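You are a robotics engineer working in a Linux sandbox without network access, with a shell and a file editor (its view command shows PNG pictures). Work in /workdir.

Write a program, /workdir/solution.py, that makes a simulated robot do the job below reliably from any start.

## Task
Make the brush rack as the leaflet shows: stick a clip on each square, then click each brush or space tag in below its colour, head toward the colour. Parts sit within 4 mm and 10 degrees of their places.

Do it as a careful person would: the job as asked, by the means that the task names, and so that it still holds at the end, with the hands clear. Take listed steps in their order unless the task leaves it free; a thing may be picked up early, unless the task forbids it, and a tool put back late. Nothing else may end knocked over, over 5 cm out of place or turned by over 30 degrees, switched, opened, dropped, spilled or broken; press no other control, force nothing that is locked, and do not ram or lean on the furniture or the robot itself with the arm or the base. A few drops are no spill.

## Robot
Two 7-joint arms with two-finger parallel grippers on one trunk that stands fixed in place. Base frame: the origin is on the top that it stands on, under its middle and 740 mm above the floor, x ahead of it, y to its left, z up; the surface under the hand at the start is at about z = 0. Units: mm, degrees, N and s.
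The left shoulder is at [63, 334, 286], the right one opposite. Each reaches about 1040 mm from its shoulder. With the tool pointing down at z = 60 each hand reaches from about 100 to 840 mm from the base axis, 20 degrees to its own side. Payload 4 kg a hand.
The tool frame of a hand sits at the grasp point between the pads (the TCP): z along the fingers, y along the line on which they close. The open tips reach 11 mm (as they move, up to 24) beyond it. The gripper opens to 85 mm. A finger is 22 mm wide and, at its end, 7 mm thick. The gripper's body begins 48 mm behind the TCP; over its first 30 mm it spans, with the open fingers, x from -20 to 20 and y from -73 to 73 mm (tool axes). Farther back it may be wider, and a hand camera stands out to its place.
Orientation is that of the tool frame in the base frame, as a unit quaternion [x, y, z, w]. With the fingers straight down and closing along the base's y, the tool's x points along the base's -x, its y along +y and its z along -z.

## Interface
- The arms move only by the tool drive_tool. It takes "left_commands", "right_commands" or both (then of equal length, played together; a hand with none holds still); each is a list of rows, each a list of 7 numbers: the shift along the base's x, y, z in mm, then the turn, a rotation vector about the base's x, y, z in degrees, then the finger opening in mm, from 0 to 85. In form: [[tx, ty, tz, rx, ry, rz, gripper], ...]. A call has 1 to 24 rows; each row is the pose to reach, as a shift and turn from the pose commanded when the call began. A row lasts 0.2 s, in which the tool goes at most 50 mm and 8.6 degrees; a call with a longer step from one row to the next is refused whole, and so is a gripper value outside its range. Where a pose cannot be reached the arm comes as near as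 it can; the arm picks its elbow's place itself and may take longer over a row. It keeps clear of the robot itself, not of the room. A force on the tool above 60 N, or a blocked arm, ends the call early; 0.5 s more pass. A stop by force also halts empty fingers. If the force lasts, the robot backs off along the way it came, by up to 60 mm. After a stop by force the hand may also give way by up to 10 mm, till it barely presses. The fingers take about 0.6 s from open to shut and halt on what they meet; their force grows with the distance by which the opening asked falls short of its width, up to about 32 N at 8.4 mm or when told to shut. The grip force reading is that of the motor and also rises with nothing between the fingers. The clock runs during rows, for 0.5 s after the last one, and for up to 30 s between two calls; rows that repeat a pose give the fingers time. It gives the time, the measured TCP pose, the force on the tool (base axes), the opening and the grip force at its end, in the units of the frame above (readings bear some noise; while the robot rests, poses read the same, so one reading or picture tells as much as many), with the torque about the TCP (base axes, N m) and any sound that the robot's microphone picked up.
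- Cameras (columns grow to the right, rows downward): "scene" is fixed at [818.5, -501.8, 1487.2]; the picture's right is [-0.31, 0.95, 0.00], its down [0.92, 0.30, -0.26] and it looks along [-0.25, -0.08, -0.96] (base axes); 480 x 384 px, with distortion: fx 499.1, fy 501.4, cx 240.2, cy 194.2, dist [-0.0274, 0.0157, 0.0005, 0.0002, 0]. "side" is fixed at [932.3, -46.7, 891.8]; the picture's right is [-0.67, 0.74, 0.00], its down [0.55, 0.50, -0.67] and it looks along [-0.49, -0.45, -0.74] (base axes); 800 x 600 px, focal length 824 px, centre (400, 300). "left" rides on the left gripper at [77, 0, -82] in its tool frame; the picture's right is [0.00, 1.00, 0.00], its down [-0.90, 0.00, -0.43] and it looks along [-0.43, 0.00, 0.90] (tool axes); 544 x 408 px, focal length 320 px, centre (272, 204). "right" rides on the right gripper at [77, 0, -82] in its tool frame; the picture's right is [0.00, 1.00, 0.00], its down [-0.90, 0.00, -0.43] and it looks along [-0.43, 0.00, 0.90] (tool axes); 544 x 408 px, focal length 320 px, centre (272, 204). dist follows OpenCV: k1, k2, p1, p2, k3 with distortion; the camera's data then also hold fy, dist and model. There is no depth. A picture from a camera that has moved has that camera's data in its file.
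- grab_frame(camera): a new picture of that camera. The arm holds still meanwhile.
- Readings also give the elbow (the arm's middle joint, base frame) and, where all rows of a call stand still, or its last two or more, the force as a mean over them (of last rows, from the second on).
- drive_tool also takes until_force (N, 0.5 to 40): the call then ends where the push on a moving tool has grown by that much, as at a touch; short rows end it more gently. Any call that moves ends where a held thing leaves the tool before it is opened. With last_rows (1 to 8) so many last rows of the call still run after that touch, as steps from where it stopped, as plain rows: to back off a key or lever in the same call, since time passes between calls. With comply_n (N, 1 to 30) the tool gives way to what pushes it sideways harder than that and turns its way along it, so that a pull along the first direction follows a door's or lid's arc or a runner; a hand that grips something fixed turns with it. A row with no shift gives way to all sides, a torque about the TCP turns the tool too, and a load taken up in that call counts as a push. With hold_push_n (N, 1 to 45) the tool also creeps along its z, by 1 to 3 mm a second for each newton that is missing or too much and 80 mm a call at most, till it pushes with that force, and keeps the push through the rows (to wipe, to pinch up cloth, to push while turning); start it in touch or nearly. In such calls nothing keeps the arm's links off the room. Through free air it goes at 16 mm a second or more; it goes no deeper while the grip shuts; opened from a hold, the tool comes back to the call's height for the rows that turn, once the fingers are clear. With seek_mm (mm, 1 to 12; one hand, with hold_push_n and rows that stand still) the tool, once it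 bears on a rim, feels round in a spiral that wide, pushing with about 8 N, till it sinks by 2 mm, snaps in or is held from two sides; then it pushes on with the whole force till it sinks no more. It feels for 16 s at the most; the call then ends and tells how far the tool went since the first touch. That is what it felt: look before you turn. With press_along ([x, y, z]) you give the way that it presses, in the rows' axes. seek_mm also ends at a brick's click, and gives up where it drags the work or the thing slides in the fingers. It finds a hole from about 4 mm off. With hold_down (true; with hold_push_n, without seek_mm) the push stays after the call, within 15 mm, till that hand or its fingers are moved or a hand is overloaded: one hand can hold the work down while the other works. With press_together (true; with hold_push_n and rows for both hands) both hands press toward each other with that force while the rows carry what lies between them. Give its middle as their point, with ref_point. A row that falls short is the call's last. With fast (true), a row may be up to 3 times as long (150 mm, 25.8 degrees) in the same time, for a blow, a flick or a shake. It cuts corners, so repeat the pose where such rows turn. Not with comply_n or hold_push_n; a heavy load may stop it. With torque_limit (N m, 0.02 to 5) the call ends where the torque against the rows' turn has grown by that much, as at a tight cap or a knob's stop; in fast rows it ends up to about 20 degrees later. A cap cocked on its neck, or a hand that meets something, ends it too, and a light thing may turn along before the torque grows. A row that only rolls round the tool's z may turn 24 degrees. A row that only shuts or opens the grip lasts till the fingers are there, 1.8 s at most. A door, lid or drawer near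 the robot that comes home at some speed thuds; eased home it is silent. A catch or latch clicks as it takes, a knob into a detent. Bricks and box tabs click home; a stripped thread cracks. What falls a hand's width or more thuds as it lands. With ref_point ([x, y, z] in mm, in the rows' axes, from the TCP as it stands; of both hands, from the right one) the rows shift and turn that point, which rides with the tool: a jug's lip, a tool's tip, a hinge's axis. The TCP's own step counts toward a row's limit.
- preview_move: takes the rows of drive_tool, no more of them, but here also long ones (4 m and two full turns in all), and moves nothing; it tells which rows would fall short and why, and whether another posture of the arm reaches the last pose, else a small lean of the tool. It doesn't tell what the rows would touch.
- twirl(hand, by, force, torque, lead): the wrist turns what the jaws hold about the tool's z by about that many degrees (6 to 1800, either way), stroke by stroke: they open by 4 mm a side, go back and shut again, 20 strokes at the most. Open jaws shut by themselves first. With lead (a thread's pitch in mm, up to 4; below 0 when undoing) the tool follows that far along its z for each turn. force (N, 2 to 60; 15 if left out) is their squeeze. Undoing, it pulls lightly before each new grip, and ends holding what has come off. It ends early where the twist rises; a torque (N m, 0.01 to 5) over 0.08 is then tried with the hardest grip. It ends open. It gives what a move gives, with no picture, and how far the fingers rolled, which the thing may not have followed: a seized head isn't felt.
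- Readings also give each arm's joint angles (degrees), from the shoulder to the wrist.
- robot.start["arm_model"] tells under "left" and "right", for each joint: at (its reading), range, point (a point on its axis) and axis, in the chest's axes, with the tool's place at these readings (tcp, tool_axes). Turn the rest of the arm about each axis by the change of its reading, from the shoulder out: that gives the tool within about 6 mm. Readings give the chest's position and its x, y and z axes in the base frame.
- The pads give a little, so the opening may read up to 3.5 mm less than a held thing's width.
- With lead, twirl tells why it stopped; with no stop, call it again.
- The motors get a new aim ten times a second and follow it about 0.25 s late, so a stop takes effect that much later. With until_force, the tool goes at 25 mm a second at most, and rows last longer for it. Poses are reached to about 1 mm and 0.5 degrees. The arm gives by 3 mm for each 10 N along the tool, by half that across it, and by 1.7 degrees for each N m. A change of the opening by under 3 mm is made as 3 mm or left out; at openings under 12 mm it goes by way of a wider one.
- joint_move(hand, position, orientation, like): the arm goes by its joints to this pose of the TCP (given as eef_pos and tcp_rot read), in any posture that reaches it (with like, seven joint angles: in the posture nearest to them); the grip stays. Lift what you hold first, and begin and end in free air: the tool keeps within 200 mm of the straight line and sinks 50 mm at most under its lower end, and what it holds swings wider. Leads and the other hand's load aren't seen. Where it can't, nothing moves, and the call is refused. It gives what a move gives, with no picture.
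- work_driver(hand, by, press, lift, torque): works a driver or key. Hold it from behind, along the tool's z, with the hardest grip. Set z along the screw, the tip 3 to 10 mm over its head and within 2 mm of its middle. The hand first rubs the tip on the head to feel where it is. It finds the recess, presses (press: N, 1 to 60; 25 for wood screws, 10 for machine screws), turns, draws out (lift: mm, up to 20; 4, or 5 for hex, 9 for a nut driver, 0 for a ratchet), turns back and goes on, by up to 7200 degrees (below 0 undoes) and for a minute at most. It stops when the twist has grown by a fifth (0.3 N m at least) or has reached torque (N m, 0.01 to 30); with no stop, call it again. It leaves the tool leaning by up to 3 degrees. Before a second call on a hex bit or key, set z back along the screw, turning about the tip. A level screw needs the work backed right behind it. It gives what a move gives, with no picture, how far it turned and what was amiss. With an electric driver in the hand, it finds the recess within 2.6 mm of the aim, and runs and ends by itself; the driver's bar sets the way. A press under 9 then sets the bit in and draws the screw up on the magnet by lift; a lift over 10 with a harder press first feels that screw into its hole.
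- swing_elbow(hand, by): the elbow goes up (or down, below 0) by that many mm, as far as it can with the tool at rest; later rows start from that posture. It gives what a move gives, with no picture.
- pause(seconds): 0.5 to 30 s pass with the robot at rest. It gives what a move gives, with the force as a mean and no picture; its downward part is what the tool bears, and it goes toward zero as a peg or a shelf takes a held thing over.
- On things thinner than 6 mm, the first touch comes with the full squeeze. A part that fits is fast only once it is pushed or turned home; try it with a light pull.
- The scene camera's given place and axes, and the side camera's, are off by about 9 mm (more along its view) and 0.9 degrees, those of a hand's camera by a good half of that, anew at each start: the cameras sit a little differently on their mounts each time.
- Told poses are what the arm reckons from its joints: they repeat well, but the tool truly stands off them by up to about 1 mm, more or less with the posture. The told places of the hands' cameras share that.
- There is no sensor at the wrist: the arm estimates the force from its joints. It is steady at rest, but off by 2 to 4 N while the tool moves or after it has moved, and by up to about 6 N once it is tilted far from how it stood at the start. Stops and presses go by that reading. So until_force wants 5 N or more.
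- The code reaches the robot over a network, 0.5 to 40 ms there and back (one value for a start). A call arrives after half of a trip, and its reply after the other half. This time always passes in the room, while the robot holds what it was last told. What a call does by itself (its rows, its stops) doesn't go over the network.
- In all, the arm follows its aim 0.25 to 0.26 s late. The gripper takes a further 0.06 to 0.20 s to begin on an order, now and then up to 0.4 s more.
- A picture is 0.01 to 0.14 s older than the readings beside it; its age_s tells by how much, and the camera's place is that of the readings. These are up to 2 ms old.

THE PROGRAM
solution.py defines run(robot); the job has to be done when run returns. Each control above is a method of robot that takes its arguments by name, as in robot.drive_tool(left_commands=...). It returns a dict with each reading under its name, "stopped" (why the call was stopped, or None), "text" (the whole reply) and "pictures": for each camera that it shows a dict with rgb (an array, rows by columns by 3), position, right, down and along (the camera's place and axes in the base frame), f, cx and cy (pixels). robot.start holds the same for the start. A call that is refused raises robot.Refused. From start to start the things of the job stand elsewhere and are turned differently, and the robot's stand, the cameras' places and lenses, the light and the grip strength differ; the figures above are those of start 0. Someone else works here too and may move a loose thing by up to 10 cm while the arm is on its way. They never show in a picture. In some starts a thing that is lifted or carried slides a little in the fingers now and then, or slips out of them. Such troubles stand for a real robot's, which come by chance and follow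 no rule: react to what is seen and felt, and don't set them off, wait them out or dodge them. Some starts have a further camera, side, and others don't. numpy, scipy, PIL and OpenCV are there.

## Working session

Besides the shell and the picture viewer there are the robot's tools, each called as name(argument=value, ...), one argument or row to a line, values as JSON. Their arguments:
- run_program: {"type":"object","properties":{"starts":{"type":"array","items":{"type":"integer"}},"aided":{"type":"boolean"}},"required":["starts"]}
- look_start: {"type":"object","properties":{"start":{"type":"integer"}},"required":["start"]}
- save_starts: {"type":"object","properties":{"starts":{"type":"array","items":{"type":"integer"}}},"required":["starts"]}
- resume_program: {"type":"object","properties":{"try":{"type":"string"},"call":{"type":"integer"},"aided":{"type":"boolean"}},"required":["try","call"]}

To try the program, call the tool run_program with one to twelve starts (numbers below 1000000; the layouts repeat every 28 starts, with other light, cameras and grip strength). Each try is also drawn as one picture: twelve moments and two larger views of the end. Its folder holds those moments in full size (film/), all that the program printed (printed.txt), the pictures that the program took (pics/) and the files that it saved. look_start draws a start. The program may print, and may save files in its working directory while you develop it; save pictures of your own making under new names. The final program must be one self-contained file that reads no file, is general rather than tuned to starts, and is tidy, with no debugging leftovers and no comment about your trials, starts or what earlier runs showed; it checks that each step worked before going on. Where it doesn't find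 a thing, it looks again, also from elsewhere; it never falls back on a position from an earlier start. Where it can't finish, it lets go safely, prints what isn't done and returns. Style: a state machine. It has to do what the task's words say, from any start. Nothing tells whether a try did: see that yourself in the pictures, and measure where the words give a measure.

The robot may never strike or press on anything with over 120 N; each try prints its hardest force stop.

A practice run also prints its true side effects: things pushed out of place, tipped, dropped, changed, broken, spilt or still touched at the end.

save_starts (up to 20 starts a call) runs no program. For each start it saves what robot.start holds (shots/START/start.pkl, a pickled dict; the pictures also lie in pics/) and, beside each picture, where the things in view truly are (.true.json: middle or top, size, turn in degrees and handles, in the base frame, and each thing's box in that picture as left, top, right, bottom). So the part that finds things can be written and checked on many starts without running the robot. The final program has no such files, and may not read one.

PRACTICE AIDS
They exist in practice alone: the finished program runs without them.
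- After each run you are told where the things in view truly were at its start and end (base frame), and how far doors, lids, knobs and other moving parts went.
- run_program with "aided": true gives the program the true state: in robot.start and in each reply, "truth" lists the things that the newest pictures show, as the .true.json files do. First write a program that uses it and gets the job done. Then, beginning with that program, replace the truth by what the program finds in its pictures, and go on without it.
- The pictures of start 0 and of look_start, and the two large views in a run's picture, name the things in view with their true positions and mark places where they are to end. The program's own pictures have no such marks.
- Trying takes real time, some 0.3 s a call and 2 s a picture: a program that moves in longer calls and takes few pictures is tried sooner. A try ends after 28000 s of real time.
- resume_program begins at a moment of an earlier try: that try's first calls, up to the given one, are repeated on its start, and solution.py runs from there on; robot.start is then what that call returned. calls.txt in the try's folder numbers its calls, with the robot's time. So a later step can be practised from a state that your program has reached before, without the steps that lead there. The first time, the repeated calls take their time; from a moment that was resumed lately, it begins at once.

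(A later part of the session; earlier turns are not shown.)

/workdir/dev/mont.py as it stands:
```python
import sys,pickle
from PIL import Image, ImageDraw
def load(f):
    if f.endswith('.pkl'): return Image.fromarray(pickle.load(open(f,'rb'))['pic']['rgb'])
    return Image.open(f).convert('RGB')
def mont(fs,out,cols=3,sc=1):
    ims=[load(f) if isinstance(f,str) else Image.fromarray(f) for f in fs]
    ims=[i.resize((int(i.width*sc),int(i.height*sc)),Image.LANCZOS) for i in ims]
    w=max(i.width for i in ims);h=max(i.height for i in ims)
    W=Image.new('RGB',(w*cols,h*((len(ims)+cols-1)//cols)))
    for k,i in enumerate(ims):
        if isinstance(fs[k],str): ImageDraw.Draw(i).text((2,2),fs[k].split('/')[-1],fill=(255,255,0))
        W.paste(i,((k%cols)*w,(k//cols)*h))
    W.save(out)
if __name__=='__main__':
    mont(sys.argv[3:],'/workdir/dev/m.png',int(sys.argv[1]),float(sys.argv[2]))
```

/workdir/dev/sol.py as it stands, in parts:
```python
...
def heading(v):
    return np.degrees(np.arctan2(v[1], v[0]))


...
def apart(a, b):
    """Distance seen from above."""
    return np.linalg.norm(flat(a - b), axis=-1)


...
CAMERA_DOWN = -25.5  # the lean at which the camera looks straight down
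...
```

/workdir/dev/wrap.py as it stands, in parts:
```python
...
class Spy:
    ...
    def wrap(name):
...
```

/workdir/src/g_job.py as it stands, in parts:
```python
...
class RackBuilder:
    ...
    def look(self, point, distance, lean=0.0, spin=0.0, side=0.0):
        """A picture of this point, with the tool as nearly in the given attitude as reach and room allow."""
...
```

```bash
cd /workdir && cat src/g_job.py; cat dev/wrap.py; cat dev/build.sh; ls runs/027_start0 runs/027_start0/pics
```

```text
# ---------------------------------------------------------------- the state machine

class State(Enum):
    MAKE_ROOM = auto()
    FIND_FRAME = auto()
    CHOOSE = auto()
    SURVEY = auto()
    INSPECT = auto()
    GRASP = auto()
    SET_ASIDE = auto()
    PLACE = auto()
    FASTEN = auto()
    RECOVER = auto()
    REVIEW = auto()
    FINISH = auto()
    DONE = auto()


@dataclass(eq=False)
class Step:
    """One part to make fast: the clip of a slot (colour None), or the brush or tag of its colour."""
    slot: int
    colour: int
    tries: int = 0
    surveys: int = 0

    @property
    def key(self):
        return self.slot, self.colour

    def __str__(self):
        return f"the {'clip' if self.colour is None else 'brush or tag'} of square {self.slot + 1}"


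FRAME_SEARCH = [(-50, 400), (-30, 430), (-60, 520), (-40, 560), (-10, 400)]  # azimuth, radius
CALIBRATION_VIEWS = [(0, 260, -25, 0), (-40, 230, -10, -45), (0, 250, 0, -120), (60, 200, 0, 135), (-60, 170, 10, 50)]
SURVEY_AIMS = [(-60, -380), (130, -370), (130, -120), (140, 130), (140, 390), (-80, 340)]  # in the frame's axes
MAX_TRIES, MAX_SURVEYS, MAX_REVIEWS, MAX_MISHAPS = 16, 3, 3, 120
PLACE_TOLERANCE, TURN_TOLERANCE = 2.8, 7.0
STICK_FORCE, CLICK_FORCE = 11.0, 48.0
CLICK_X = 15.0  # where the fingertips push a part home, just clear of the prongs
CHANNEL_Z = 2.5  # the floor of a clip's channel


class RackBuilder:
    """Each state has a method of its name, which does that state's work and gives the next state."""

    def __init__(self, robot):
        self.robot, self.arm, self.bench = robot, Arm(robot), None
        self.steps = [Step(slot, None) for slot in range(SLOTS)] + [Step(slot, slot) for slot in range(SLOTS)]
        self.step = self.part = self.views = self.plan = None
        self.failed_grasps = []
        self.mishaps = self.reviews = 0

    def run(self):
        state = State.MAKE_ROOM
        while state is not State.DONE:
            try:
                state = getattr(self, state.name.lower())()
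            except (Mishap, self.robot.Refused) as mishap:
                print(f"{state.name.lower()}, {self.step or 'setting up'}: {mishap}")
                self.mishaps += 1
                state = State.RECOVER if self.mishaps < MAX_MISHAPS else State.FINISH

    # ---- looking

    def look(self, point, distance, lean=0.0, spin=0.0, side=0.0):
        """A picture of this point, with the tool as nearly in the given attitude as reach and room allow."""
        azimuth = heading(point - self.arm.shoulder)
        changes = product((0, -10, 10, -20, 20), np.arange(-60, 61, 2.5), (0, 30, 60, -40))
        for aside, inward, farther in sorted(changes, key=lambda c: 3 * abs(c[0]) + abs(c[1]) + abs(c[2]) / 2):
            rotation = self.arm.cartesian(azimuth, 0, 0, side + aside, lean + inward, spin).R
            tool = Pose(rotation, point - rotation @ CAMERA(Z * (distance + farther)))
            if self.arm.headroom(tool, WIDE_OPEN) < 1 and self.arm.reaches(tool) and (
                    not self.bench or self.bench.has_room_for(tool)):
                self.arm.travel(tool, WIDE_OPEN)
                return self.arm.view()
        raise Mishap("the place can't be looked at")

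    def overlook(self, point):
        self.bench.note(self.look(flat(point) + Z * MAT_Z, 335, CAMERA_DOWN + 5))

    def view_rack(self, pose_of_tool, opening):
        """A picture from above pose_of_tool(); follows the frame if it has been moved."""
        bench = self.bench
        for _ in range(3):
            self.arm.travel(pose_of_tool(), opening)
            view = self.arm.view()
            frame = track_frame(view, bench.frame)
            if frame:
                bench.frame = frame
                return view
            if self.arm.holding:
                break
            self.refind_frame()
        raise Mishap("the frame isn't where it was")

    def refind_frame(self):
        bench = self.bench
        for aside in (0, -130, 130):
            view = self.look(bench.frame((-50, aside, 0)), 370, CAMERA_DOWN, 30)
            frame = track_frame(view, bench.frame) or refind_frame(view, bench.frame, bench.colours)
            if frame:
                bench.frame = frame
                return
        raise Mishap("the frame can't be found")

    # ---- the places on the rack

    def target(self, step):
        """Where the step's part belongs; a brush or tag follows its clip sideways."""
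        place = SQUARES[step.slot].copy()
        if step.colour is not None:
            place[1:] = self.bench.fitted[step.slot, None].pose.p[1], CHANNEL_Z
        return self.bench.frame @ level_pose(place)

    def finger_over(self, place):
        """The pose of shut fingers, broadside to the row, with their tips at this place in the frame's axes."""
        return self.bench.frame @ Pose(turn(Z * -90) @ DOWN, place + Z * tip_depth(0))

    def verify(self, step, shape):
        """The step's part in the frame's axes if it lies as it should; else None, with a lead to it."""
        bench, square = self.bench, SQUARES[step.slot]
        view = self.view_rack(lambda: self.finger_over(square + (CLICK_X / 2, 5, 55)), 0)
        target = self.target(step)
        if shape is CLIP:
            part = fit_clip([view], target.p, 6, (BOARD_Z,), UPRIGHT)
            part = part if part.score > CONFIRMED[CLIP] else None
        else:
            part = bench.follow([view], Sighting(shape, target, 0, step.colour), (5, 5, 0.1, 1, 1, 5))
        for yaw in SYMMETRIES[shape] if part else ():
            pose = part.pose @ level_pose((0, 0, 0), yaw)
            if pose.near(target, PLACE_TOLERANCE, TURN_TOLERANCE):
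                return replace(part, pose=bench.frame.inverse() @ pose)
        bench.add(Sighting(shape, part.pose if part else target, 1, step.colour))
        return None

    def press_on(self, part, place, force, enough=lambda: False):
        """Presses with shut fingers on a part at this place, both in the frame's axes."""
        under = part.cloud[abs(part.cloud[:, 0] - place[0]) < 8]
        tool = self.finger_over(flat(place) + Z * (under[:, 2].max() + 2.5))
        self.arm.travel(tool, 0)
        pressed = self.arm.lower(tool) < 2 and self.arm.press(force, enough)
        self.arm.rise()
        if not pressed:
            raise Mishap("the fingers didn't meet the part where it was seen")

    # ---- states

    def make_room(self):
        """The left hand isn't needed and moves off; the right one draws away from the leaflet."""
        way = max(230 - self.robot.start["left_eef_pos"][1], 0)
        rows = [[0, y, 0, 0, 0, 0, WIDE_OPEN] for y in np.linspace(0, way, 2 + int(way / ROW_SHIFT))[1:].tolist()]
        self.robot.drive_tool(left_commands=rows)
        self.arm.drive(line(self.arm.pose, self.arm.pose.moved((60, 0, 40)), ROW_SHIFT))
        return State.FIND_FRAME

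    def find_frame(self):
        """Finds the frame by its row of colours, and calibrates the hand camera on it."""
        arm = self.arm
        for azimuth, radius in FRAME_SEARCH * 2:
            arm.optics = Optics()
            view = self.look(arm.cartesian(azimuth, radius, MAT_Z, 0, 0, 0).p, 380, CAMERA_DOWN)
            spots = [place for place, _ in colour_spots(view)]
            if len(spots) < 3:
                continue
            view = self.look(np.median(spots, 0), 330, CAMERA_DOWN, 25)
            found = discover_frame(view)
            if found:
                arm.optics.white = board_white(view, found[0])
                found = discover_frame(View(view.picture, arm.optics, WIDE_OPEN))
            if not found:
                continue
            frame, colours = found
            views = [self.look(frame((-50, aside, 0)), *attitude) for aside, *attitude in CALIBRATION_VIEWS]
            frame = calibrate(arm.optics, views, frame, colours)
            if frame:
                self.bench = Bench(frame, colours, arm.shoulder)
                return State.CHOOSE
        return State.FINISH

    def choose(self):
        """The next step in the leaflet's order: clips, then brushes, then tags."""
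        def turn_in_leaflet(step):
            lead = bench.best_lead(step.colour)
            return step.colour is not None, lead is not None and lead.shape is TAG

        bench = self.bench
        due = [step for step in self.steps if step.key not in bench.fitted and step.tries < MAX_TRIES
               and (step.surveys < MAX_SURVEYS or bench.best_lead(step.colour))
               and (step.colour is None or (step.slot, None) in bench.fitted)]
        self.part = self.plan = None
        if not due:
            return State.REVIEW
        self.step = min(due, key=turn_in_leaflet)
        return State.INSPECT if bench.best_lead(self.step.colour) else State.SURVEY

    def survey(self):
        """Looks all round the frame, from other places each time."""
        spread = (1, 0.8, 1.25)[self.step.surveys]
        self.step.surveys += 1
        for x, y in SURVEY_AIMS:
            self.overlook(self.bench.home((x * spread, y * spread, 0)))
        return State.CHOOSE

    def inspect(self):
        """Looks closely at the best lead, from two sides."""
        bench, lead = self.bench, self.bench.best_lead(self.step.colour)
        self.step.tries += 1
        bench.leads = [other for other in bench.leads if other is not lead]
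        self.views = [self.look(lead.middle, 180 if lead.shape is CLIP else 205, side=side) for side in (-20, 20)]
        self.part = bench.examine(self.views, lead)
        if not self.part:
            bench.doubts.append(lead)
            if lead.score > CLEAR[lead.shape]:
                self.overlook(lead.middle)
            return State.CHOOSE
        bench.leads = [other for other in bench.leads if other.colour != lead.colour
                       or (other.shape is CLIP and apart(other.middle, self.part.middle) > 16)]
        if apart(self.part.middle, lead.middle) > 30:
            bench.add(self.part)
            return State.CHOOSE
        return State.GRASP

    def grasp(self):
        """Takes the part, after a last look from just above it."""
        arm, bench, part = self.arm, self.bench, self.part
        plan = self.plan = plan_grasp(arm, bench, part, self.views, self.target(self.step), self.failed_grasps)
        if not plan:
            bench.doubts.append(part)
            raise Mishap("the fingers can't get at the part")
        self.failed_grasps.append(plan.tool)
        arm.travel(plan.hover, plan.opening)
        latest = bench.follow([arm.view()], part, (3, 3, 0, 0, 0, 3))
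        if not latest or not latest.pose.near(part.pose, 3, 5):
            raise Mishap("the part isn't where it was")
        short = arm.lower(plan.tool)
        if short > 3:
            raise Mishap("the fingers met something on their way down")
        if arm.reply["stopped"]:
            arm.drive([arm.pose.moved(Z * 2)])
        arm.grip(0)
        if abs(arm.width - plan.hold.width) > (2.5 if plan.direct else 5):
            raise Mishap("the fingers didn't close on the part as they should")
        self.failed_grasps.pop()
        plan.held = squared_up(arm.measured.inverse() @ part.pose, plan.hold)
        arm.load = plan.held(part.shape.points)
        arm.rise()
        return State.PLACE if plan.direct else State.SET_ASIDE

    def set_aside(self):
        """Lays a part that isn't held well enough on a free spot, to be taken afresh."""
        arm, plan = self.arm, self.plan
        tool = plan_berth(arm, self.bench, plan) or plan.tool
        arm.travel(tool, 0)
        arm.lower(tool)
        self.bench.add(replace(self.part, pose=arm.pose @ plan.held, score=1))
        arm.grip(arm.width + 10)
        arm.rise()
        return State.CHOOSE

    def place(self):
        """Sets a clip on its square, or lays a brush or tag into its clip."""
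        def tool():
            pose = placing(arm, plan, self.target(self.step))
            if not pose:
                raise Mishap("the square is out of reach")
            return pose

        arm, plan = self.arm, self.plan
        view = self.view_rack(tool, 0)
        if plan.shape is not CLIP:
            seen = self.bench.follow([view], replace(self.part, pose=view.tool @ plan.held), (3, 3, 1, 3, 3, 3))
            if not seen or not seen.pose.near(view.tool @ plan.held, 12, 9):
                raise Mishap("the part has turned in the fingers")
        arm.snapped = False
        if arm.lower(tool().moved(-Z * 0.5)) > 6:
            raise Mishap("the part met something over its place")
        arm.grip(arm.width + 10)
        arm.rise()
        return State.FASTEN

    def fasten(self):
        """Clicks a brush or tag home, presses the clip's pad on, and checks the result."""
        arm, bench, step, shape = self.arm, self.bench, self.step, self.part.shape
        part = self.verify(step, shape)
        if not part:
            raise Mishap("the part doesn't lie in its place")
        clip = part if shape is CLIP else bench.fitted[step.slot, None]
        if shape is not CLIP and not arm.snapped:
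            self.press_on(part, clip.pose.p + X * CLICK_X, CLICK_FORCE, lambda: arm.snapped)
            if not arm.snapped:
                raise Mishap("the part didn't click in")
        self.press_on(clip, clip.pose.p, STICK_FORCE)
        part = self.verify(step, shape)
        if not part:
            raise Mishap("the part moved under the press")
        bench.fitted[step.key] = part
        return State.CHOOSE

    def recover(self):
        """Frees the hand and looks where the frame and the part have got to."""
        arm, where = self.arm, self.arm.pose.p
        if arm.holding:
            return State.SET_ASIDE
        if arm.opening == 0 and arm.width > 3:
            arm.grip(arm.width + 10)
        arm.load = None
        arm.rise()
        if not self.bench:
            return State.FIND_FRAME
        self.overlook(where)
        return State.CHOOSE

    def review(self):
        """Looks over the finished slots once more."""
        self.reviews += 1
        fitted = self.bench.fitted
        faulty = [step for step in self.steps if step.colour is not None and step.key in fitted
                  and not self.verify(step, fitted[step.key].shape)]
        for step in faulty:
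            del fitted[step.key]
        return State.CHOOSE if faulty and self.reviews < MAX_REVIEWS else State.FINISH

    def finish(self):
        """Puts down whatever is held, lifts the hand clear and tells what isn't done."""
        arm = self.arm
        try:
            if arm.holding:
                arm.lower(arm.pose.moved(-Z * arm.pose(arm.load)[:, 2].min()))
                arm.grip(arm.width + 10)
            arm.load = None
            arm.travel(arm.cartesian(-35, 450, 250, 0, 0, 0), WIDE_OPEN)
        except (Mishap, self.robot.Refused) as mishap:
            print(f"finish: {mishap}")
        missing = [str(step) for step in self.steps if not self.bench or step.key not in self.bench.fitted]
        print("Not done: " + ", ".join(missing) if missing else "The rack is complete.")
        return State.DONE


def run(robot):
    RackBuilder(robot).run()


# ================= development wrapper =================
import pickle as _pk, time as _time, traceback as _tb
np.set_printoptions(precision=1, suppress=True, linewidth=220)
class Spy:
    def __init__(s, r):
        s.r=r; s.start=r.start; s.Refused=r.Refused; s.n=0; s.last=r.start; s.job=None; s.T=[dict(t) for t in r.start.get('truth',[])]; s.calls=[]
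    def __getattr__(s,name):
        def f(**k):
            s.n+=1; r=getattr(s.r,name)(**k); s.last=r
            if name=='grab_frame': r['pictures'][k['camera']]['n']=s.n
            ex=[x[:170] for x in r['text'].split('\n') if not x.startswith(('left_','right_','chest','time','right joints','left joints'))]
            if ex and name!='grab_frame': print('     #%d'%s.n,ex,'F',r.get('right_contact_force'),'w',r.get('right_gripper_width'),r.get('right_eef_pos'))
            if name=='drive_tool' and 'right_commands' in k and s.job:
                s.calls.append((s.n,s.job.arm.pose.p+k['right_commands'][-1][:3],len(k['right_commands']),r['right_eef_pos'],r['right_contact_force'],r['right_gripper_width'],r['stopped'],r['right_joint angles'],r.get('truth'),r['right_tcp_rot'],s.job.arm.load is not None))
            return r
        return f
def _desc(p):
    return '%s at %s head %.0f tilt %.0f z %.1f s %.2f'%(p.shape.name,p.middle[:2],heading(p.pose.R@X),p.pose.tilt,p.pose.p[2],p.score) if p else 'None'
def _true(spy,p):
    T=[t for t in spy.last.get('truth') or [] if 'centre' in t and 'frame' not in t['name']]
    if not T: return ''
    t=min(T,key=lambda t:np.linalg.norm(np.array(t['centre'])-p)); return '| true %s %s yaw %s tilt %s'%(t['name'].split()[-1],t['centre'],t['yaw'],t['tilt'])
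def _relstate(T):
    f=[t for t in T if 'frame' in t['name']][0]
    th=np.radians(f['yaw']-90); M=np.array([[np.cos(th),np.sin(th)],[-np.sin(th),np.cos(th)]]); out=[]
    for t in T:
        if t is f or 'centre' not in t: continue
        d=M@(np.array(t['centre'][:2])-f['centre'][:2])
        out.append((t['name'].split()[-1],round((d[1]+157.5)/45),round(float(d[0]),1),round(float((d[1]+180)%45-22.5),1),t['centre'][2],(t['yaw']-f['yaw']+90)%360-90,t['tilt']))
    return f,sorted(out)
def _judge(rel):
    bad=[]; want={'clip':(-22,24),'brush':(-4.3,29),'tag':(-9,23)}
    for n,slot,x,y,z,yaw,tilt in rel:
        if n not in want: continue
        if n=='clip': yaw=(yaw+90)%180-90
        if np.hypot(x-want[n][0],y)>3.2 or abs(yaw)>6 or tilt>6 or abs(z-want[n][1])>0.6 or not 0<=slot<8: bad.append((n,slot,x,y,z,yaw,tilt))
    return 'n=%d bad=%s'%(len(rel),bad)
def _audit(job,spy):
    arm,F=job.arm,job.bench.frame
    def state():
        job.look(F((0,0,0)),330,-20,30); spy.grab_frame(camera='scene'); arm.drive([arm.pose]); return _relstate(spy.last['truth'])
    f,before=state(); print('BEFORE',before); print('AUDIT before',_judge(before))
    if not TILT: return
    tool=F@Pose(turn(Z*-90)@DOWN,np.array([-111,0,41.8-17])); arm.travel(tool,30); arm.lower(tool); arm.grip(0)
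    piv=F((119,0,-9))-arm.pose.p; ey=F.R@Y; p0=arm.pose
    for sgn in (1,-1):
        piv=F((119,0,-9))-np.array(spy.last['right_eef_pos'])
        arm.reply=spy.drive_tool(right_commands=[[0,0,0,*map(float,sgn*ey*58*i/24),0] for i in range(1,25)],ref_point=piv.tolist()); arm.reply=spy.pause(seconds=1)
    arm.pose=arm.measured; arm.grip(30); arm.rise()
    f,after=state(); print('AUDIT after',_judge(after))
TILT=True
def run(robot):
    spy=Spy(robot); job=spy.job=RackBuilder(spy); t00=_time.time(); rec=[]
    def wrap(name):
        m=getattr(job,name)
        def f():
            if name!='choose': print('#%d t%.0f %s %s'%(spy.n,spy.last.get('time_s') or job.arm.reply['time_s'],name.upper(),job.step.key if job.step else ''))
            lead=job.bench.best_lead(job.step.colour) if name=='inspect' else None
            try: return m()
            finally:
                if name=='inspect':
                    print('     lead',_desc(lead),'->',_desc(job.part),_true(spy,(job.part or lead).middle))
                if name=='grasp' and job.plan:
                    g=job.plan; print('     hold',[h is g.hold for h in HOLDS[g.shape]].index(True),'direct' if g.direct else 'rough',job.arm.polar(g.tool),'askew',np.degrees(np.arcsin((job.part.pose.R@g.hold.axis@g.tool.R)[[0,2]])),'w',job.arm.width,'pred',(job.arm.pose@g.held)(g.shape.middle),'%.0f'%(job.arm.pose@g.held).tilt,_true(spy,(job.arm.pose@g.held)(g.shape.middle)))
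                if name=='survey': print('     leads',' '.join('%s%s:%.2f'%(l.shape.name[0],'' if l.colour is None else l.colour,l.score) for l in sorted(job.bench.leads,key=lambda l:-l.score)))
        setattr(job,name,f)
    for st in State:
        if st is not State.DONE: wrap(st.name.lower())
    v0=job.verify
    def verify(step,shape):
        p=v0(step,shape)
        print('     #%d verify'%spy.n,'%s head %.1f tilt %.1f s %.2f'%(p.pose.p-SQUARES[step.slot],heading(p.pose.R@X),p.pose.tilt,p.score) if p else 'FAILED '+_desc(job.bench.best_lead(step.colour)))
        return p
    job.verify=verify
    try:
        job.run()
        print('SUMMARY calls %d sim %.0f s real %.0f s mishaps %d fitted %d'%(spy.n,job.arm.reply['time_s'],_time.time()-t00,job.mishaps,len(job.bench.fitted)))
        if 'truth' in robot.start: _audit(job,spy)
    except Exception: print('CRASH',_tb.format_exc())
    o,b=job.arm.optics,job.bench
    _pk.dump(dict(seat=(o.seat.R,o.seat.p),white=o.white,colours=b and b.colours,frame=b and (b.frame.R,b.frame.p),home=b and (b.home.R,b.home.p),calls=spy.calls),open('log.pkl','wb'))
    print(' '*3000)
cd /workdir; cat src/[a-z]_*.py > dev/sol.py
if [ "$1" = final ]; then cp dev/sol.py solution.py; else cat dev/sol.py dev/wrap.py $1 > solution.py; fi
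runs/027_start0:
calls.txt
film
film.png
log.pkl
pics
printed.txt
solution.py

runs/027_start0/pics:
000_left.json
000_left.png
000_right.json
000_right.png
000_scene.json
000_scene.png
000_side.json
000_side.png
005_right.json
005_right.png
007_right.json
007_right.png
009_right.json
009_right.png
012_right.json
012_right.png
014_right.json
014_right.png
016_right.json
016_right.png
019_right.json
019_right.png
021_right.json
021_right.png
024_right.json
024_right.png
026_right.json
026_right.png
028_right.json
028_right.png
030_right.json
030_right.png
033_right.json
033_right.png
035_right.json
035_right.png
037_right.json
037_right.png
040_right.json
040_right.png
042_right.json
042_right.png
044_right.json
044_right.png
047_right.json
047_right.png
049_right.json
049_right.png
```

```bash
cd /workdir && python dev/mont.py 4 0.7 runs/027_start0/pics/0{05,07,09,12,14,16,19,21,24,26,28,30}_right.png; head -20 runs/027_start0/calls.txt | cut -c1-200
```

```text
1 2.0 s drive_tool
2 2.9 s drive_tool
3 7.0 s drive_tool
4 7.0 s grab_frame
5 8.2 s drive_tool
6 8.2 s grab_frame
7 10.8 s drive_tool
8 10.8 s grab_frame
9 13.3 s drive_tool
10 13.3 s grab_frame
11 15.6 s drive_tool
12 15.6 s grab_frame
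13 17.2 s drive_tool
14 17.2 s grab_frame
15 19.9 s drive_tool
16 19.9 s grab_frame
17 22.6 s drive_tool
18 22.6 s grab_frame
19 25.8 s drive_tool
20 25.8 s grab_frame
```

View /workdir/dev/m.png

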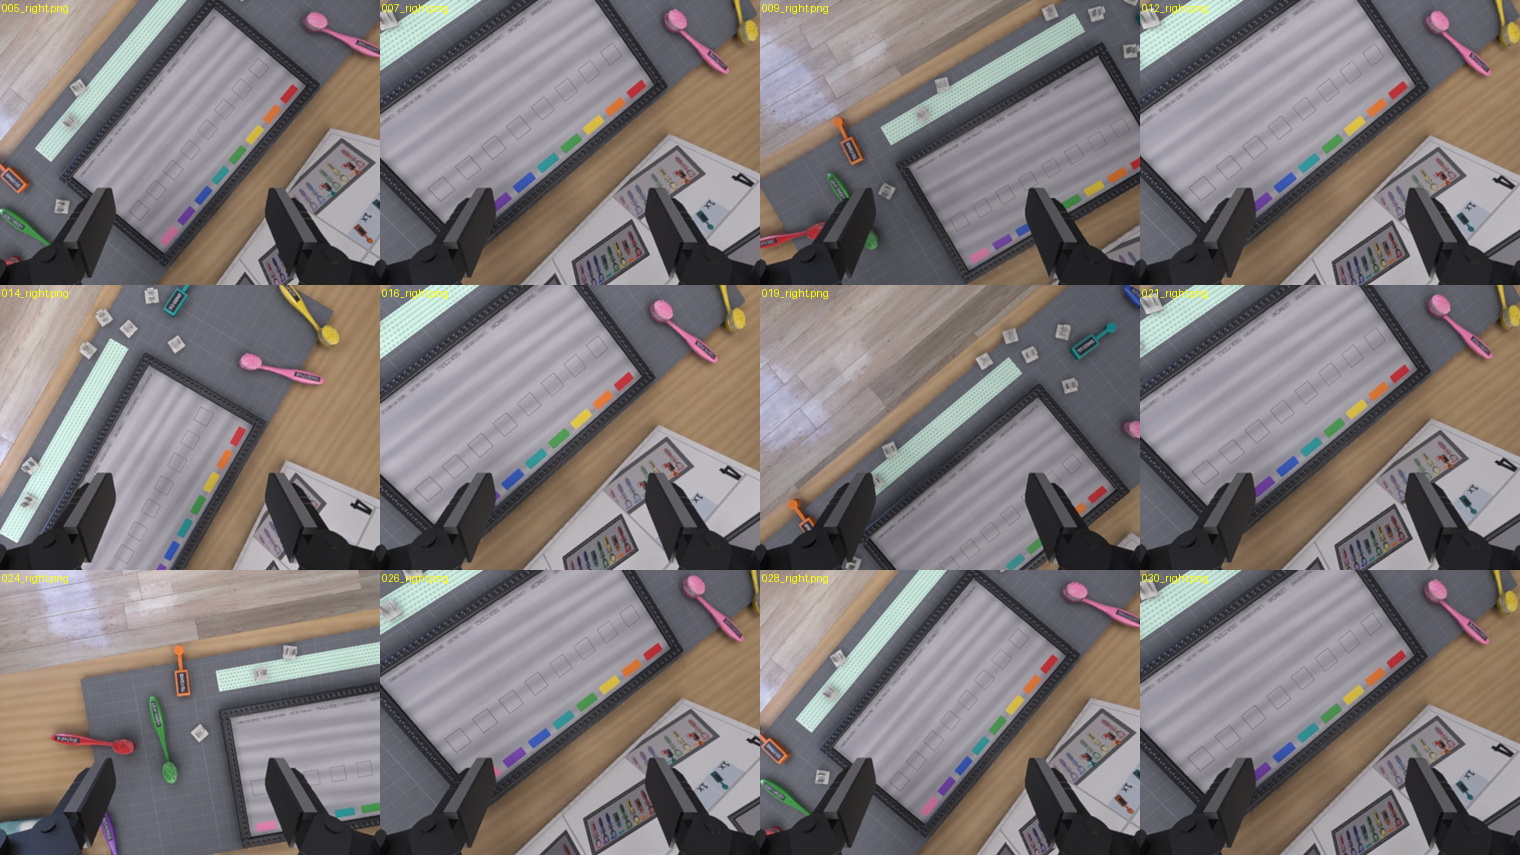

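```bash
cd /workdir && python - <<'E'
import re
p='src/g_job.py'; s=open(p).read()
s=s.replace('''            view = self.look(np.median(spots, 0), 330, CAMERA_DOWN, 25)
''','''            middle = np.median(spots, 0)
            first, second = sorted(spots, key=lambda spot: apart(spot, middle))[:2]
            across = (heading(second - first) - heading(middle - arm.shoulder)) % 180 - 90
            view = self.look(middle, 350, CAMERA_DOWN, across)
''')
open(p,'w').write(s)
p='dev/wrap.py'; s=open(p).read()
s=s.replace("len(job.bench.fitted)))","len(job.bench.fitted) if job.bench else -1))")
open(p,'w').write(s)
E
sh dev/build.sh
```

```text
(no output)
```

run_program(
  starts=[0],
  aided=true,
)

```text
start 0: the program ran to its end; ended at 1293 s after 874 calls; force stops 0; side effects: none; picture: runs/028_start0/film.png
truly, at the start (base frame, mm): beaded brush frame middle [332.0, -650.0, 15.0], turned 90.0 degrees; adhesive brush clip middle [491.0, -943.0, 15.0], turned 127.0 degrees; adhesive brush clip middle [413.0, -893.0, 15.0], turned -115.0 degrees; adhesive brush clip middle [527.0, -585.0, 15.0], turned 73.0 degrees; adhesive brush clip middle [540.0, -808.0, 15.0], turned 171.0 degrees; adhesive brush clip middle [544.0, -870.0, 15.0], turned 155.0 degrees; adhesive brush clip middle [498.0, -875.0, 15.0], turned -105.0 degrees; adhesive brush clip middle [500.0, -530.0, 15.0], turned 90.0 degrees; adhesive brush clip middle [417.0, -409.0, 15.0], turned -58.0 degrees; ink brush middle [434.0, -226.0, 18.0], turned 164.0 degrees; space tag middle [528.0, -396.0, 14.0], turned -94.0 degrees; ink brush middle [248.0, -1049.0, 20.0], turned 69.0 degrees; ink brush middle [419.0, -345.0, 20.0], turned 94.0 degrees; space tag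 middle [447.0, -973.0, 14.0], turned 176.0 degrees; ink brush middle [410.0, -1084.0, 17.0], turned 104.0 degrees; ink brush middle [242.0, -230.0, 19.0], turned 96.0 degrees
truly, at the end (base frame, mm): beaded brush frame middle [332.0, -650.0, 15.0], turned 91.0 degrees; adhesive brush clip middle [311.0, -628.0, 24.0], turned 91.0 degrees; adhesive brush clip middle [311.0, -673.0, 24.0], turned -89.0 degrees; adhesive brush clip middle [308.0, -493.0, 24.0], turned 91.0 degrees; adhesive brush clip middle [309.0, -583.0, 24.0], turned 91.0 degrees; adhesive brush clip middle [311.0, -719.0, 24.0], turned 91.0 degrees; adhesive brush clip middle [313.0, -808.0, 24.0], turned -88.0 degrees; adhesive brush clip middle [307.0, -538.0, 24.0], turned 92.0 degrees; adhesive brush clip middle [312.0, -763.0, 24.0], turned -89.0 degrees; ink brush middle [331.0, -807.0, 29.0], turned 92.0 degrees; space tag middle [325.0, -762.0, 23.0], turned 92.0 degrees; ink brush middle [329.0, -719.0, 29.0], turned 90.0 degrees; ink brush middle [329.0, -673.0, 29.0], turned 91.0 degrees; space tag middle [392.0, -380.0, 14.0], turned 90.0 degrees; ink brush middle [326.0, -583.0, 29.0], turned 91.0 degrees; ink brush middle [325.0, -538.0, 29.0], turned 91.0 degrees
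```

```bash
cd /workdir && cut -c1-330 runs/028_start0/printed.txt | head -150
```

```text
#0 t0 MAKE_ROOM 
#2 t3 FIND_FRAME 
#17 t27 SURVEY (0, None)
     leads b3:0.90 b0:0.88 s4:0.85 b5:0.84 b2:0.82 b6:0.82 s1:0.81 b7:0.79 c:0.65 c:0.65 c:0.63 c:0.63 c:0.62 c:0.58 c:0.44 c:0.43 s1:0.38 s2:0.37 c:0.36 s3:0.30 s0:0.30 s1:0.27 c:0.26 c:0.26 c:0.21 c:0.18 c:0.18 c:0.17
#29 t44 INSPECT (0, None)
     lead clip at [ 496.  -874.2] head -14 tilt 0 z 8.0 s 0.65 -> clip at [ 497.7 -875.3] head -15 tilt 0 z 8.0 s 0.47 | true clip [498.0, -875.0, 15.0] yaw -105.0 tilt 0
#33 t51 GRASP (0, None)
     hold 0 direct [-51.2 699.2  37.    0.    0.  -53.5] askew [-0. -0.] w 9.9 pred [ 497.7 -875.2   64.8] 0 | true clip [498.0, -875.0, 65.0] yaw -105.0 tilt 0
#38 t61 PLACE (0, None)
#43 t69 FASTEN (0, None)
     #45 verify [-0.1 -0.2  0. ] head 1.1 tilt 0.0 s 0.44
     #57 verify [-0.1 -0.3  0. ] head 1.1 tilt 0.0 s 0.42
#57 t81 INSPECT (1, None)
     lead clip at [ 416.9 -408.6] head 32 tilt 0 z 8.0 s 0.65 -> clip at [ 416.6 -409.4] head 32 tilt 0 z 8.0 s 0.46 | true clip [417.0, -409.0, 15.0] yaw -58.0 tilt 0
#61 t87 GRASP (1, None)
     hold 0 direct [-12.5 365.4  37.    0.    0.  -45.7] askew [ 0. -0.] w 9.9 pred [ 416.8 -409.7   64.8] 0 | true clip [417.0, -409.0, 66.0] yaw -58.0 tilt 0
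#66 t97 PLACE (1, None)
#71 t107 FASTEN (1, None)
     #73 verify [-0.7  0.1  0. ] head 0.8 tilt 0.0 s 0.40
     #84 verify [-0.7  0.3  0. ] head 1.0 tilt 0.0 s 0.40
#84 t119 INSPECT (2, None)
     lead clip at [ 543.7 -870.1] head 156 tilt 0 z 8.0 s 0.63 -> clip at [ 543.7 -870.3] head -114 tilt 0 z 8.0 s 0.43 | true clip [544.0, -870.0, 15.0] yaw 155.0 tilt 0
#88 t124 GRASP (2, None)
     hold 0 rough [-48.1 725.8  37.1   2.   -4.6  24. ] askew [-0.  0.] w 9.9 pred [ 543.5 -870.2   64.8] 0 | true clip [544.0, -871.0, 66.0] yaw 155.0 tilt 0
#93 t135 SET_ASIDE (2, None)
#97 t143 INSPECT (2, None)
     lead clip at [ 492.4 -759.2] head -90 tilt 0 z 8.0 s 1.00 -> clip at [ 492.4 -759.2] head -90 tilt 0 z 8.0 s 0.31 | true clip [493.0, -759.0, 15.0] yaw 180.0 tilt 0
#101 t147 GRASP (2, None)
     hold 0 direct [-44.8 609.2  37.    0.    0.   44.8] askew [-0.  0.] w 9.9 pred [ 492.9 -759.2   64.9] 0 | true clip [493.0, -759.0, 66.0] yaw 180.0 tilt 0
#106 t157 PLACE (2, None)
#111 t166 FASTEN (2, None)
     #113 verify [-0.  -0.9  0. ] head 0.4 tilt 0.0 s 0.44
     #125 verify [-0.  -0.9  0. ] head 0.2 tilt 0.0 s 0.46
#125 t178 INSPECT (3, None)
     lead clip at [ 412.3 -893.8] head 156 tilt 0 z 8.0 s 0.63 -> clip at [ 412.6 -893.3] head -25 tilt 0 z 8.0 s 0.46 | true clip [413.0, -893.0, 15.0] yaw -115.0 tilt 0
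#129 t183 GRASP (3, None)
     hold 0 direct [-57.9 664.5  37.    0.    0.  -56.6] askew [ 0. -0.] w 9.9 pred [ 412.6 -893.3   64.8] 0 | true clip [413.0, -893.0, 66.0] yaw -115.0 tilt 0
#134 t193 PLACE (3, None)
#139 t201 FASTEN (3, None)
     #141 verify [ 0.2 -0.6  0. ] head 0.3 tilt 0.0 s 0.43
     #153 verify [ 0.1 -0.8  0. ] head -0.0 tilt 0.0 s 0.45
#153 t214 INSPECT (4, None)
     lead clip at [ 491.4 -943.4] head 38 tilt 0 z 8.0 s 0.62 -> clip at [ 490.4 -943.6] head 38 tilt 0 z 8.0 s 0.46 | true clip [491.0, -943.0, 15.0] yaw 127.0 tilt 0
#157 t219 GRASP (4, None)
     hold 0 rough [-54.9 750.8  37.6   0.5 -10.    2.7] askew [ 0. -0.] w 9.9 pred [ 490.2 -943.3   64.8] 0 | true clip [491.0, -943.0, 65.0] yaw 127.0 tilt 0
#162 t231 SET_ASIDE (4, None)
#166 t240 INSPECT (4, None)
     lead clip at [ 363.1 -899.9] head 30 tilt 0 z 8.0 s 1.00 -> clip at [ 363.1 -899.7] head 30 tilt 0 z 8.0 s 0.49 | true clip [363.0, -900.0, 15.0] yaw 120.0 tilt 0
#170 t244 GRASP (4, None)
     hold 0 direct [-62.  645.2  37.    0.    0.    2.2] askew [-0. -0.] w 9.9 pred [ 363.3 -900.    64.8] 0 | true clip [364.0, -900.0, 66.0] yaw 120.0 tilt 0
#175 t253 PLACE (4, None)
#180 t262 FASTEN (4, None)
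     #182 verify [ 0.4 -0.4  0. ] head -0.3 tilt 0.0 s 0.39
     #193 verify [ 0.4 -0.3  0. ] head -0.1 tilt 0.0 s 0.41
#193 t273 INSPECT (5, None)
     lead clip at [ 541.1 -808.2] head 81 tilt 0 z 8.0 s 0.58 -> clip at [ 539.4 -808.4] head 81 tilt 0 z 8.0 s 0.43 | true clip [540.0, -808.0, 15.0] yaw 171.0 tilt 0
#197 t278 GRASP (5, None)
     hold 0 direct [-44.9 677.2  37.    0.    0.   35.9] askew [-0. -0.] w 9.9 pred [ 539.2 -808.3   64.8] 0 | true clip [539.0, -808.0, 66.0] yaw 171.0 tilt 0
#202 t288 PLACE (5, None)
#207 t296 FASTEN (5, None)
     #209 verify [-0.2 -0.5  0. ] head 0.3 tilt 0.0 s 0.42
     #220 verify [-0.3 -0.5  0. ] head 0.3 tilt 0.0 s 0.46
#220 t307 INSPECT (6, None)
     lead clip at [ 501.2 -530.3] head 1 tilt 0 z 8.0 s 0.44 -> clip at [ 499.5 -530.4] head -1 tilt 0 z 8.0 s 0.34 | true clip [500.0, -530.0, 15.0] yaw 90.0 tilt 0
#224 t313 GRASP (6, None)
     hold 0 direct [-24.5 483.1  37.    0.   -0.  -66.4] askew [ 0. -0.] w 9.9 pred [ 499.5 -530.2   64.8] 0 | true clip [499.0, -530.0, 66.0] yaw 90.0 tilt 0
#229 t324 PLACE (6, None)
#234 t331 FASTEN (6, None)
     #236 verify [-0.1 -0.7  0. ] head 0.7 tilt 0.0 s 0.42
     #247 verify [ 0.2 -0.9  0. ] head 0.2 tilt 0.0 s 0.40
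#247 t343 INSPECT (7, None)
     lead clip at [ 527.5 -585.4] head 74 tilt 0 z 8.0 s 0.43 -> clip at [ 526.7 -585.4] head 164 tilt 0 z 8.0 s 0.39 | true clip [527.0, -585.0, 15.0] yaw 73.0 tilt 0
#251 t348 GRASP (7, None)
     hold 0 direct [-28.7 532.   37.   -0.    0.  -77.8] askew [0. 0.] w 9.9 pred [ 526.8 -585.2   64.8] 0 | true clip [527.0, -585.0, 66.0] yaw 73.0 tilt 0
#256 t358 PLACE (7, None)
#261 t366 FASTEN (7, None)
     #263 verify [ 0.2 -0.7  0. ] head -0.4 tilt 0.0 s 0.45
     #274 verify [ 0.3 -0.8  0. ] head 0.0 tilt 0.0 s 0.42
#274 t377 INSPECT (0, 0)
     lead brush at [ 431.8 -225.7] head 75 tilt 3 z 8.7 s 0.88 -> brush at [ 433.7 -226.1] head 74 tilt 2 z 6.8 s 0.89 | true brush [433.0, -226.0, 18.0] yaw 164.0 tilt 2
#278 t384 GRASP (0, 0)
     hold 0 rough [ 19.2 404.1  30.5   0.   -0.   55.1] askew [ 0.  -0.2] w 19.2 pred [ 433.7 -225.9   68.3] 2 | true brush [433.0, -226.0, 75.0] yaw 164.0 tilt 2
#283 t394 SET_ASIDE (0, 0)
#287 t403 INSPECT (0, 0)
     lead brush at [ 390.5 -399.7] head 0 tilt 0 z 8.7 s 1.00 -> brush at [ 390.5 -399.8] head 0 tilt 0 z 8.0 s 0.90 | true brush [390.0, -400.0, 20.0] yaw 90.0 tilt 0
#291 t407 GRASP (0, 0)
     hold 0 direct [-10.9 366.9  33.5   0.    0.   11.2] askew [-0. -0.] w 19.2 pred [ 390.5 -399.8   66.8] 0 | true brush [390.0, -399.0, 73.0] yaw 90.0 tilt 0
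#296 t416 PLACE (0, 0)
#301 t427 FASTEN (0, 0)
     #303 verify [ 0.6 -0.9  2.2] head 0.6 tilt 0.7 s 0.83
     #314 ['heard: snap'] F [-3.5, 3.5, 14.5] w 0.0 [324.4, -808.6, 49.6]
     #327 verify [ 0.2 -1.5  2.1] head 1.2 tilt 1.4 s 0.82
#327 t452 INSPECT (2, 2)
     lead brush at [  248.3 -1049.2] head -21 tilt 2 z 9.2 s 0.82 -> brush at [  247.9 -1050.5] head -21 tilt 8 z 9.0 s 0.86 | true brush [247.0, -1050.0, 19.0] yaw 69.0 tilt 8
#331 t457 GRASP (2, 2)
     hold 0 rough [-73.4 763.4  35.5  11.9  -9.1  52.8] askew [ 2.  -7.5] w 18.5 pred [  247.8 -1050.4    67.1] 1 | true brush [247.0, -1050.0, 71.0] yaw 69.0 tilt 1
#336 t469 SET_ASIDE (2, 2)
#340 t478 INSPECT (2, 2)
     lead brush at [ 333.1 -900. ] head -15 tilt 0 z 8.7 s 1.00 -> brush at [ 332.  -900.4] head -15 tilt 0 z 8.0 s 0.87 | true brush [332.0, -900.0, 20.0] yaw 75.0 tilt 0
#344 t483 GRASP (2, 2)
     hold 0 direct [-62.5 651.6  33.5   0.    0.   47.4] askew [-0. -0.] w 19.2 pred [ 332.4 -900.5   66.6] 0 | true brush [333.0, -900.0, 73.0] yaw 74.0 tilt 0
#349 t493 PLACE (2, 2)
#354 t502 FASTEN (2, 2)
     #356 verify [ 0.1 -1.4  2.4] head -0.0 tilt 1.3 s 0.83
     #365 ['heard: snap'] F [-3.7, 2.8, 12.7] w 0.0 [324.8, -719.3, 49.6]
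     #377 verify [ 0.3 -1.5  2.2] head -0.3 tilt 2.2 s 0.82
#377 t526 INSPECT (3, 3)
     lead brush at [ 418.1 -344.6] head 4 tilt 3 z 8.8 s 0.90 -> None | true brush [418.0, -253.0, 20.0] yaw 96.0 tilt 0
#383 t534 INSPECT (3, 3)
     lead brush at [ 417.5 -253.1] head 6 tilt 0 z 8.0 s 0.88 -> brush at [ 418.5 -253.1] head 6 tilt 0 z 8.0 s 0.89 | true brush [418.0, -253.0, 20.0] yaw 96.0 tilt 0
#387 t538 GRASP (3, 3)
     hold 0 direct [ 11.7 396.3  33.5   0.   -0.   -5.4] askew [-0. -0.] w 19.2 pred [ 418.5 -253.1   66.5] 0 | true brush [418.0, -253.0, 73.0] yaw 96.0 tilt 0
#392 t547 PLACE (3, 3)
#397 t556 FASTEN (3, 3)
     #399 verify [ 0.3 -1.2  2.2] head 0.4 tilt 0.6 s 0.80
     #408 ['heard: snap'] F [-2.2, 1.9, 12.0] w 0.0 [325.6, -674.1, 49.6]
     #420 verify [ 0.5 -1.8  2.1] head 0.9 tilt 1.3 s 0.78
#420 t580 INSPECT (5, 5)
     lead brush at [  412.3 -1083.8] head 14 tilt 8 z 8.0 s 0.84 -> brush at [  411.1 -1084. ] head 14 tilt 5 z 5.1 s 0.88 | true brush [410.0, -1084.0, 17.0] yaw 104.0 tilt 5
#424 t586 GRASP (5, 5)
     hold 4 rough [-69.1 822.8  36.8   2.2 -20.5  -8.1] askew [ 0.1 -0.1] w 34.8 pred [  411.  -1083.7    71.5] 5 | true brush [410.0, -1084.0, 76.0] yaw 104.0 tilt 5
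#429 t596 SET_ASIDE (5, 5)
#433 t606 INSPECT (5, 5)
     lead brush at [ 492.2 -729.2] head -90 tilt 6 z 8.7 s 1.00 -> brush at [ 492.8 -729. ] head -89 tilt 0 z 8.0 s 0.82 | true brush [493.0, -729.0, 20.0] yaw 0.0 tilt 0
#437 t614 GRASP (5, 5)
     hold 0 direct [-44.7 609.4  33.5  -0.    0.  -44.6] askew [-0. -0.] w 19.2 pred [ 492.7 -728.7   66.9] 0 | true brush [492.0, -729.0, 73.0] yaw 0.0 tilt 1
#442 t624 PLACE (5, 5)
#447 t633 FASTEN (5, 5)
     #449 verify [-0.4 -0.8  2.2] head 0.2 tilt 0.7 s 0.84
     #457 ['heard: snap'] F [-2.3, 2.0, 11.1] w 0.0 [325.2, -584.0, 49.8]
     #469 verify [-0.3 -1.6  2.1] head 0.8 tilt 1.7 s 0.82
#469 t656 INSPECT (6, 6)
     lead brush at [ 242.4 -231.3] head 5 tilt 7 z 7.7 s 0.82 -> brush at [ 242.3 -230.4] head 6 tilt 6 z 5.9 s 0.80 | true brush [242.0, -231.0, 19.0] yaw 96.0 tilt 7
#473 t663 GRASP (6, 6)
     hold 0 rough [ 26.3 235.2  32.2  -2.9   6.4 -20.7] askew [ -0.9 -10.3] w 18.7 pred [ 242.4 -230.6   69.1] 6 | true brush [242.0, -231.0, 75.0] yaw 95.0 tilt 8
#478 t674 SET_ASIDE (6, 6)
#482 t684 INSPECT (6, 6)
     lead brush at [ 390.1 -319.7] head -0 tilt 0 z 9.9 s 1.00 -> brush at [ 390.4 -317.1] head -1 tilt 0 z 8.0 s 0.89 | true brush [390.0, -317.0, 20.0] yaw 88.0 tilt 0
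#486 t688 GRASP (6, 6)
     hold 0 direct [  2.  360.4  33.5   0.    0.   -3.3] askew [-0. -0.] w 19.2 pred [ 390.2 -317.1   66.7] 0 | true brush [390.0, -317.0, 73.0] yaw 88.0 tilt 0
#491 t696 PLACE (6, 6)
#496 t706 FASTEN (6, 6)
     #498 verify [-1.  -1.   2.2] head 0.3 tilt 0.9 s 0.82
     #506 ['heard: snap'] F [-2.3, 1.1, 12.1] w 0.0 [325.2, -539.2, 49.5]
     #518 verify [-1.1 -1.8  2.1] head 0.6 tilt 1.4 s 0.81
#518 t729 INSPECT (7, 7)
     lead brush at [ 232.9 -941.4] head -164 tilt 3 z 9.1 s 0.79 -> brush at [ 233.1 -941.8] head -163 tilt 0 z 8.0 s 0.86 | true clip [310.0, -808.0, 24.0] yaw -89.0 tilt 0
#522 t735 GRASP (7, 7)
     hold 0 rough [-76.9 636.8  33.5  -0.   -0.   93.5] askew [-0.  0.] w 19.2 pred [ 233.5 -941.6   66.8] 0 | true clip [310.0, -808.0, 24.0] yaw -89.0 tilt 0
#527 t746 SET_ASIDE (7, 7)
```

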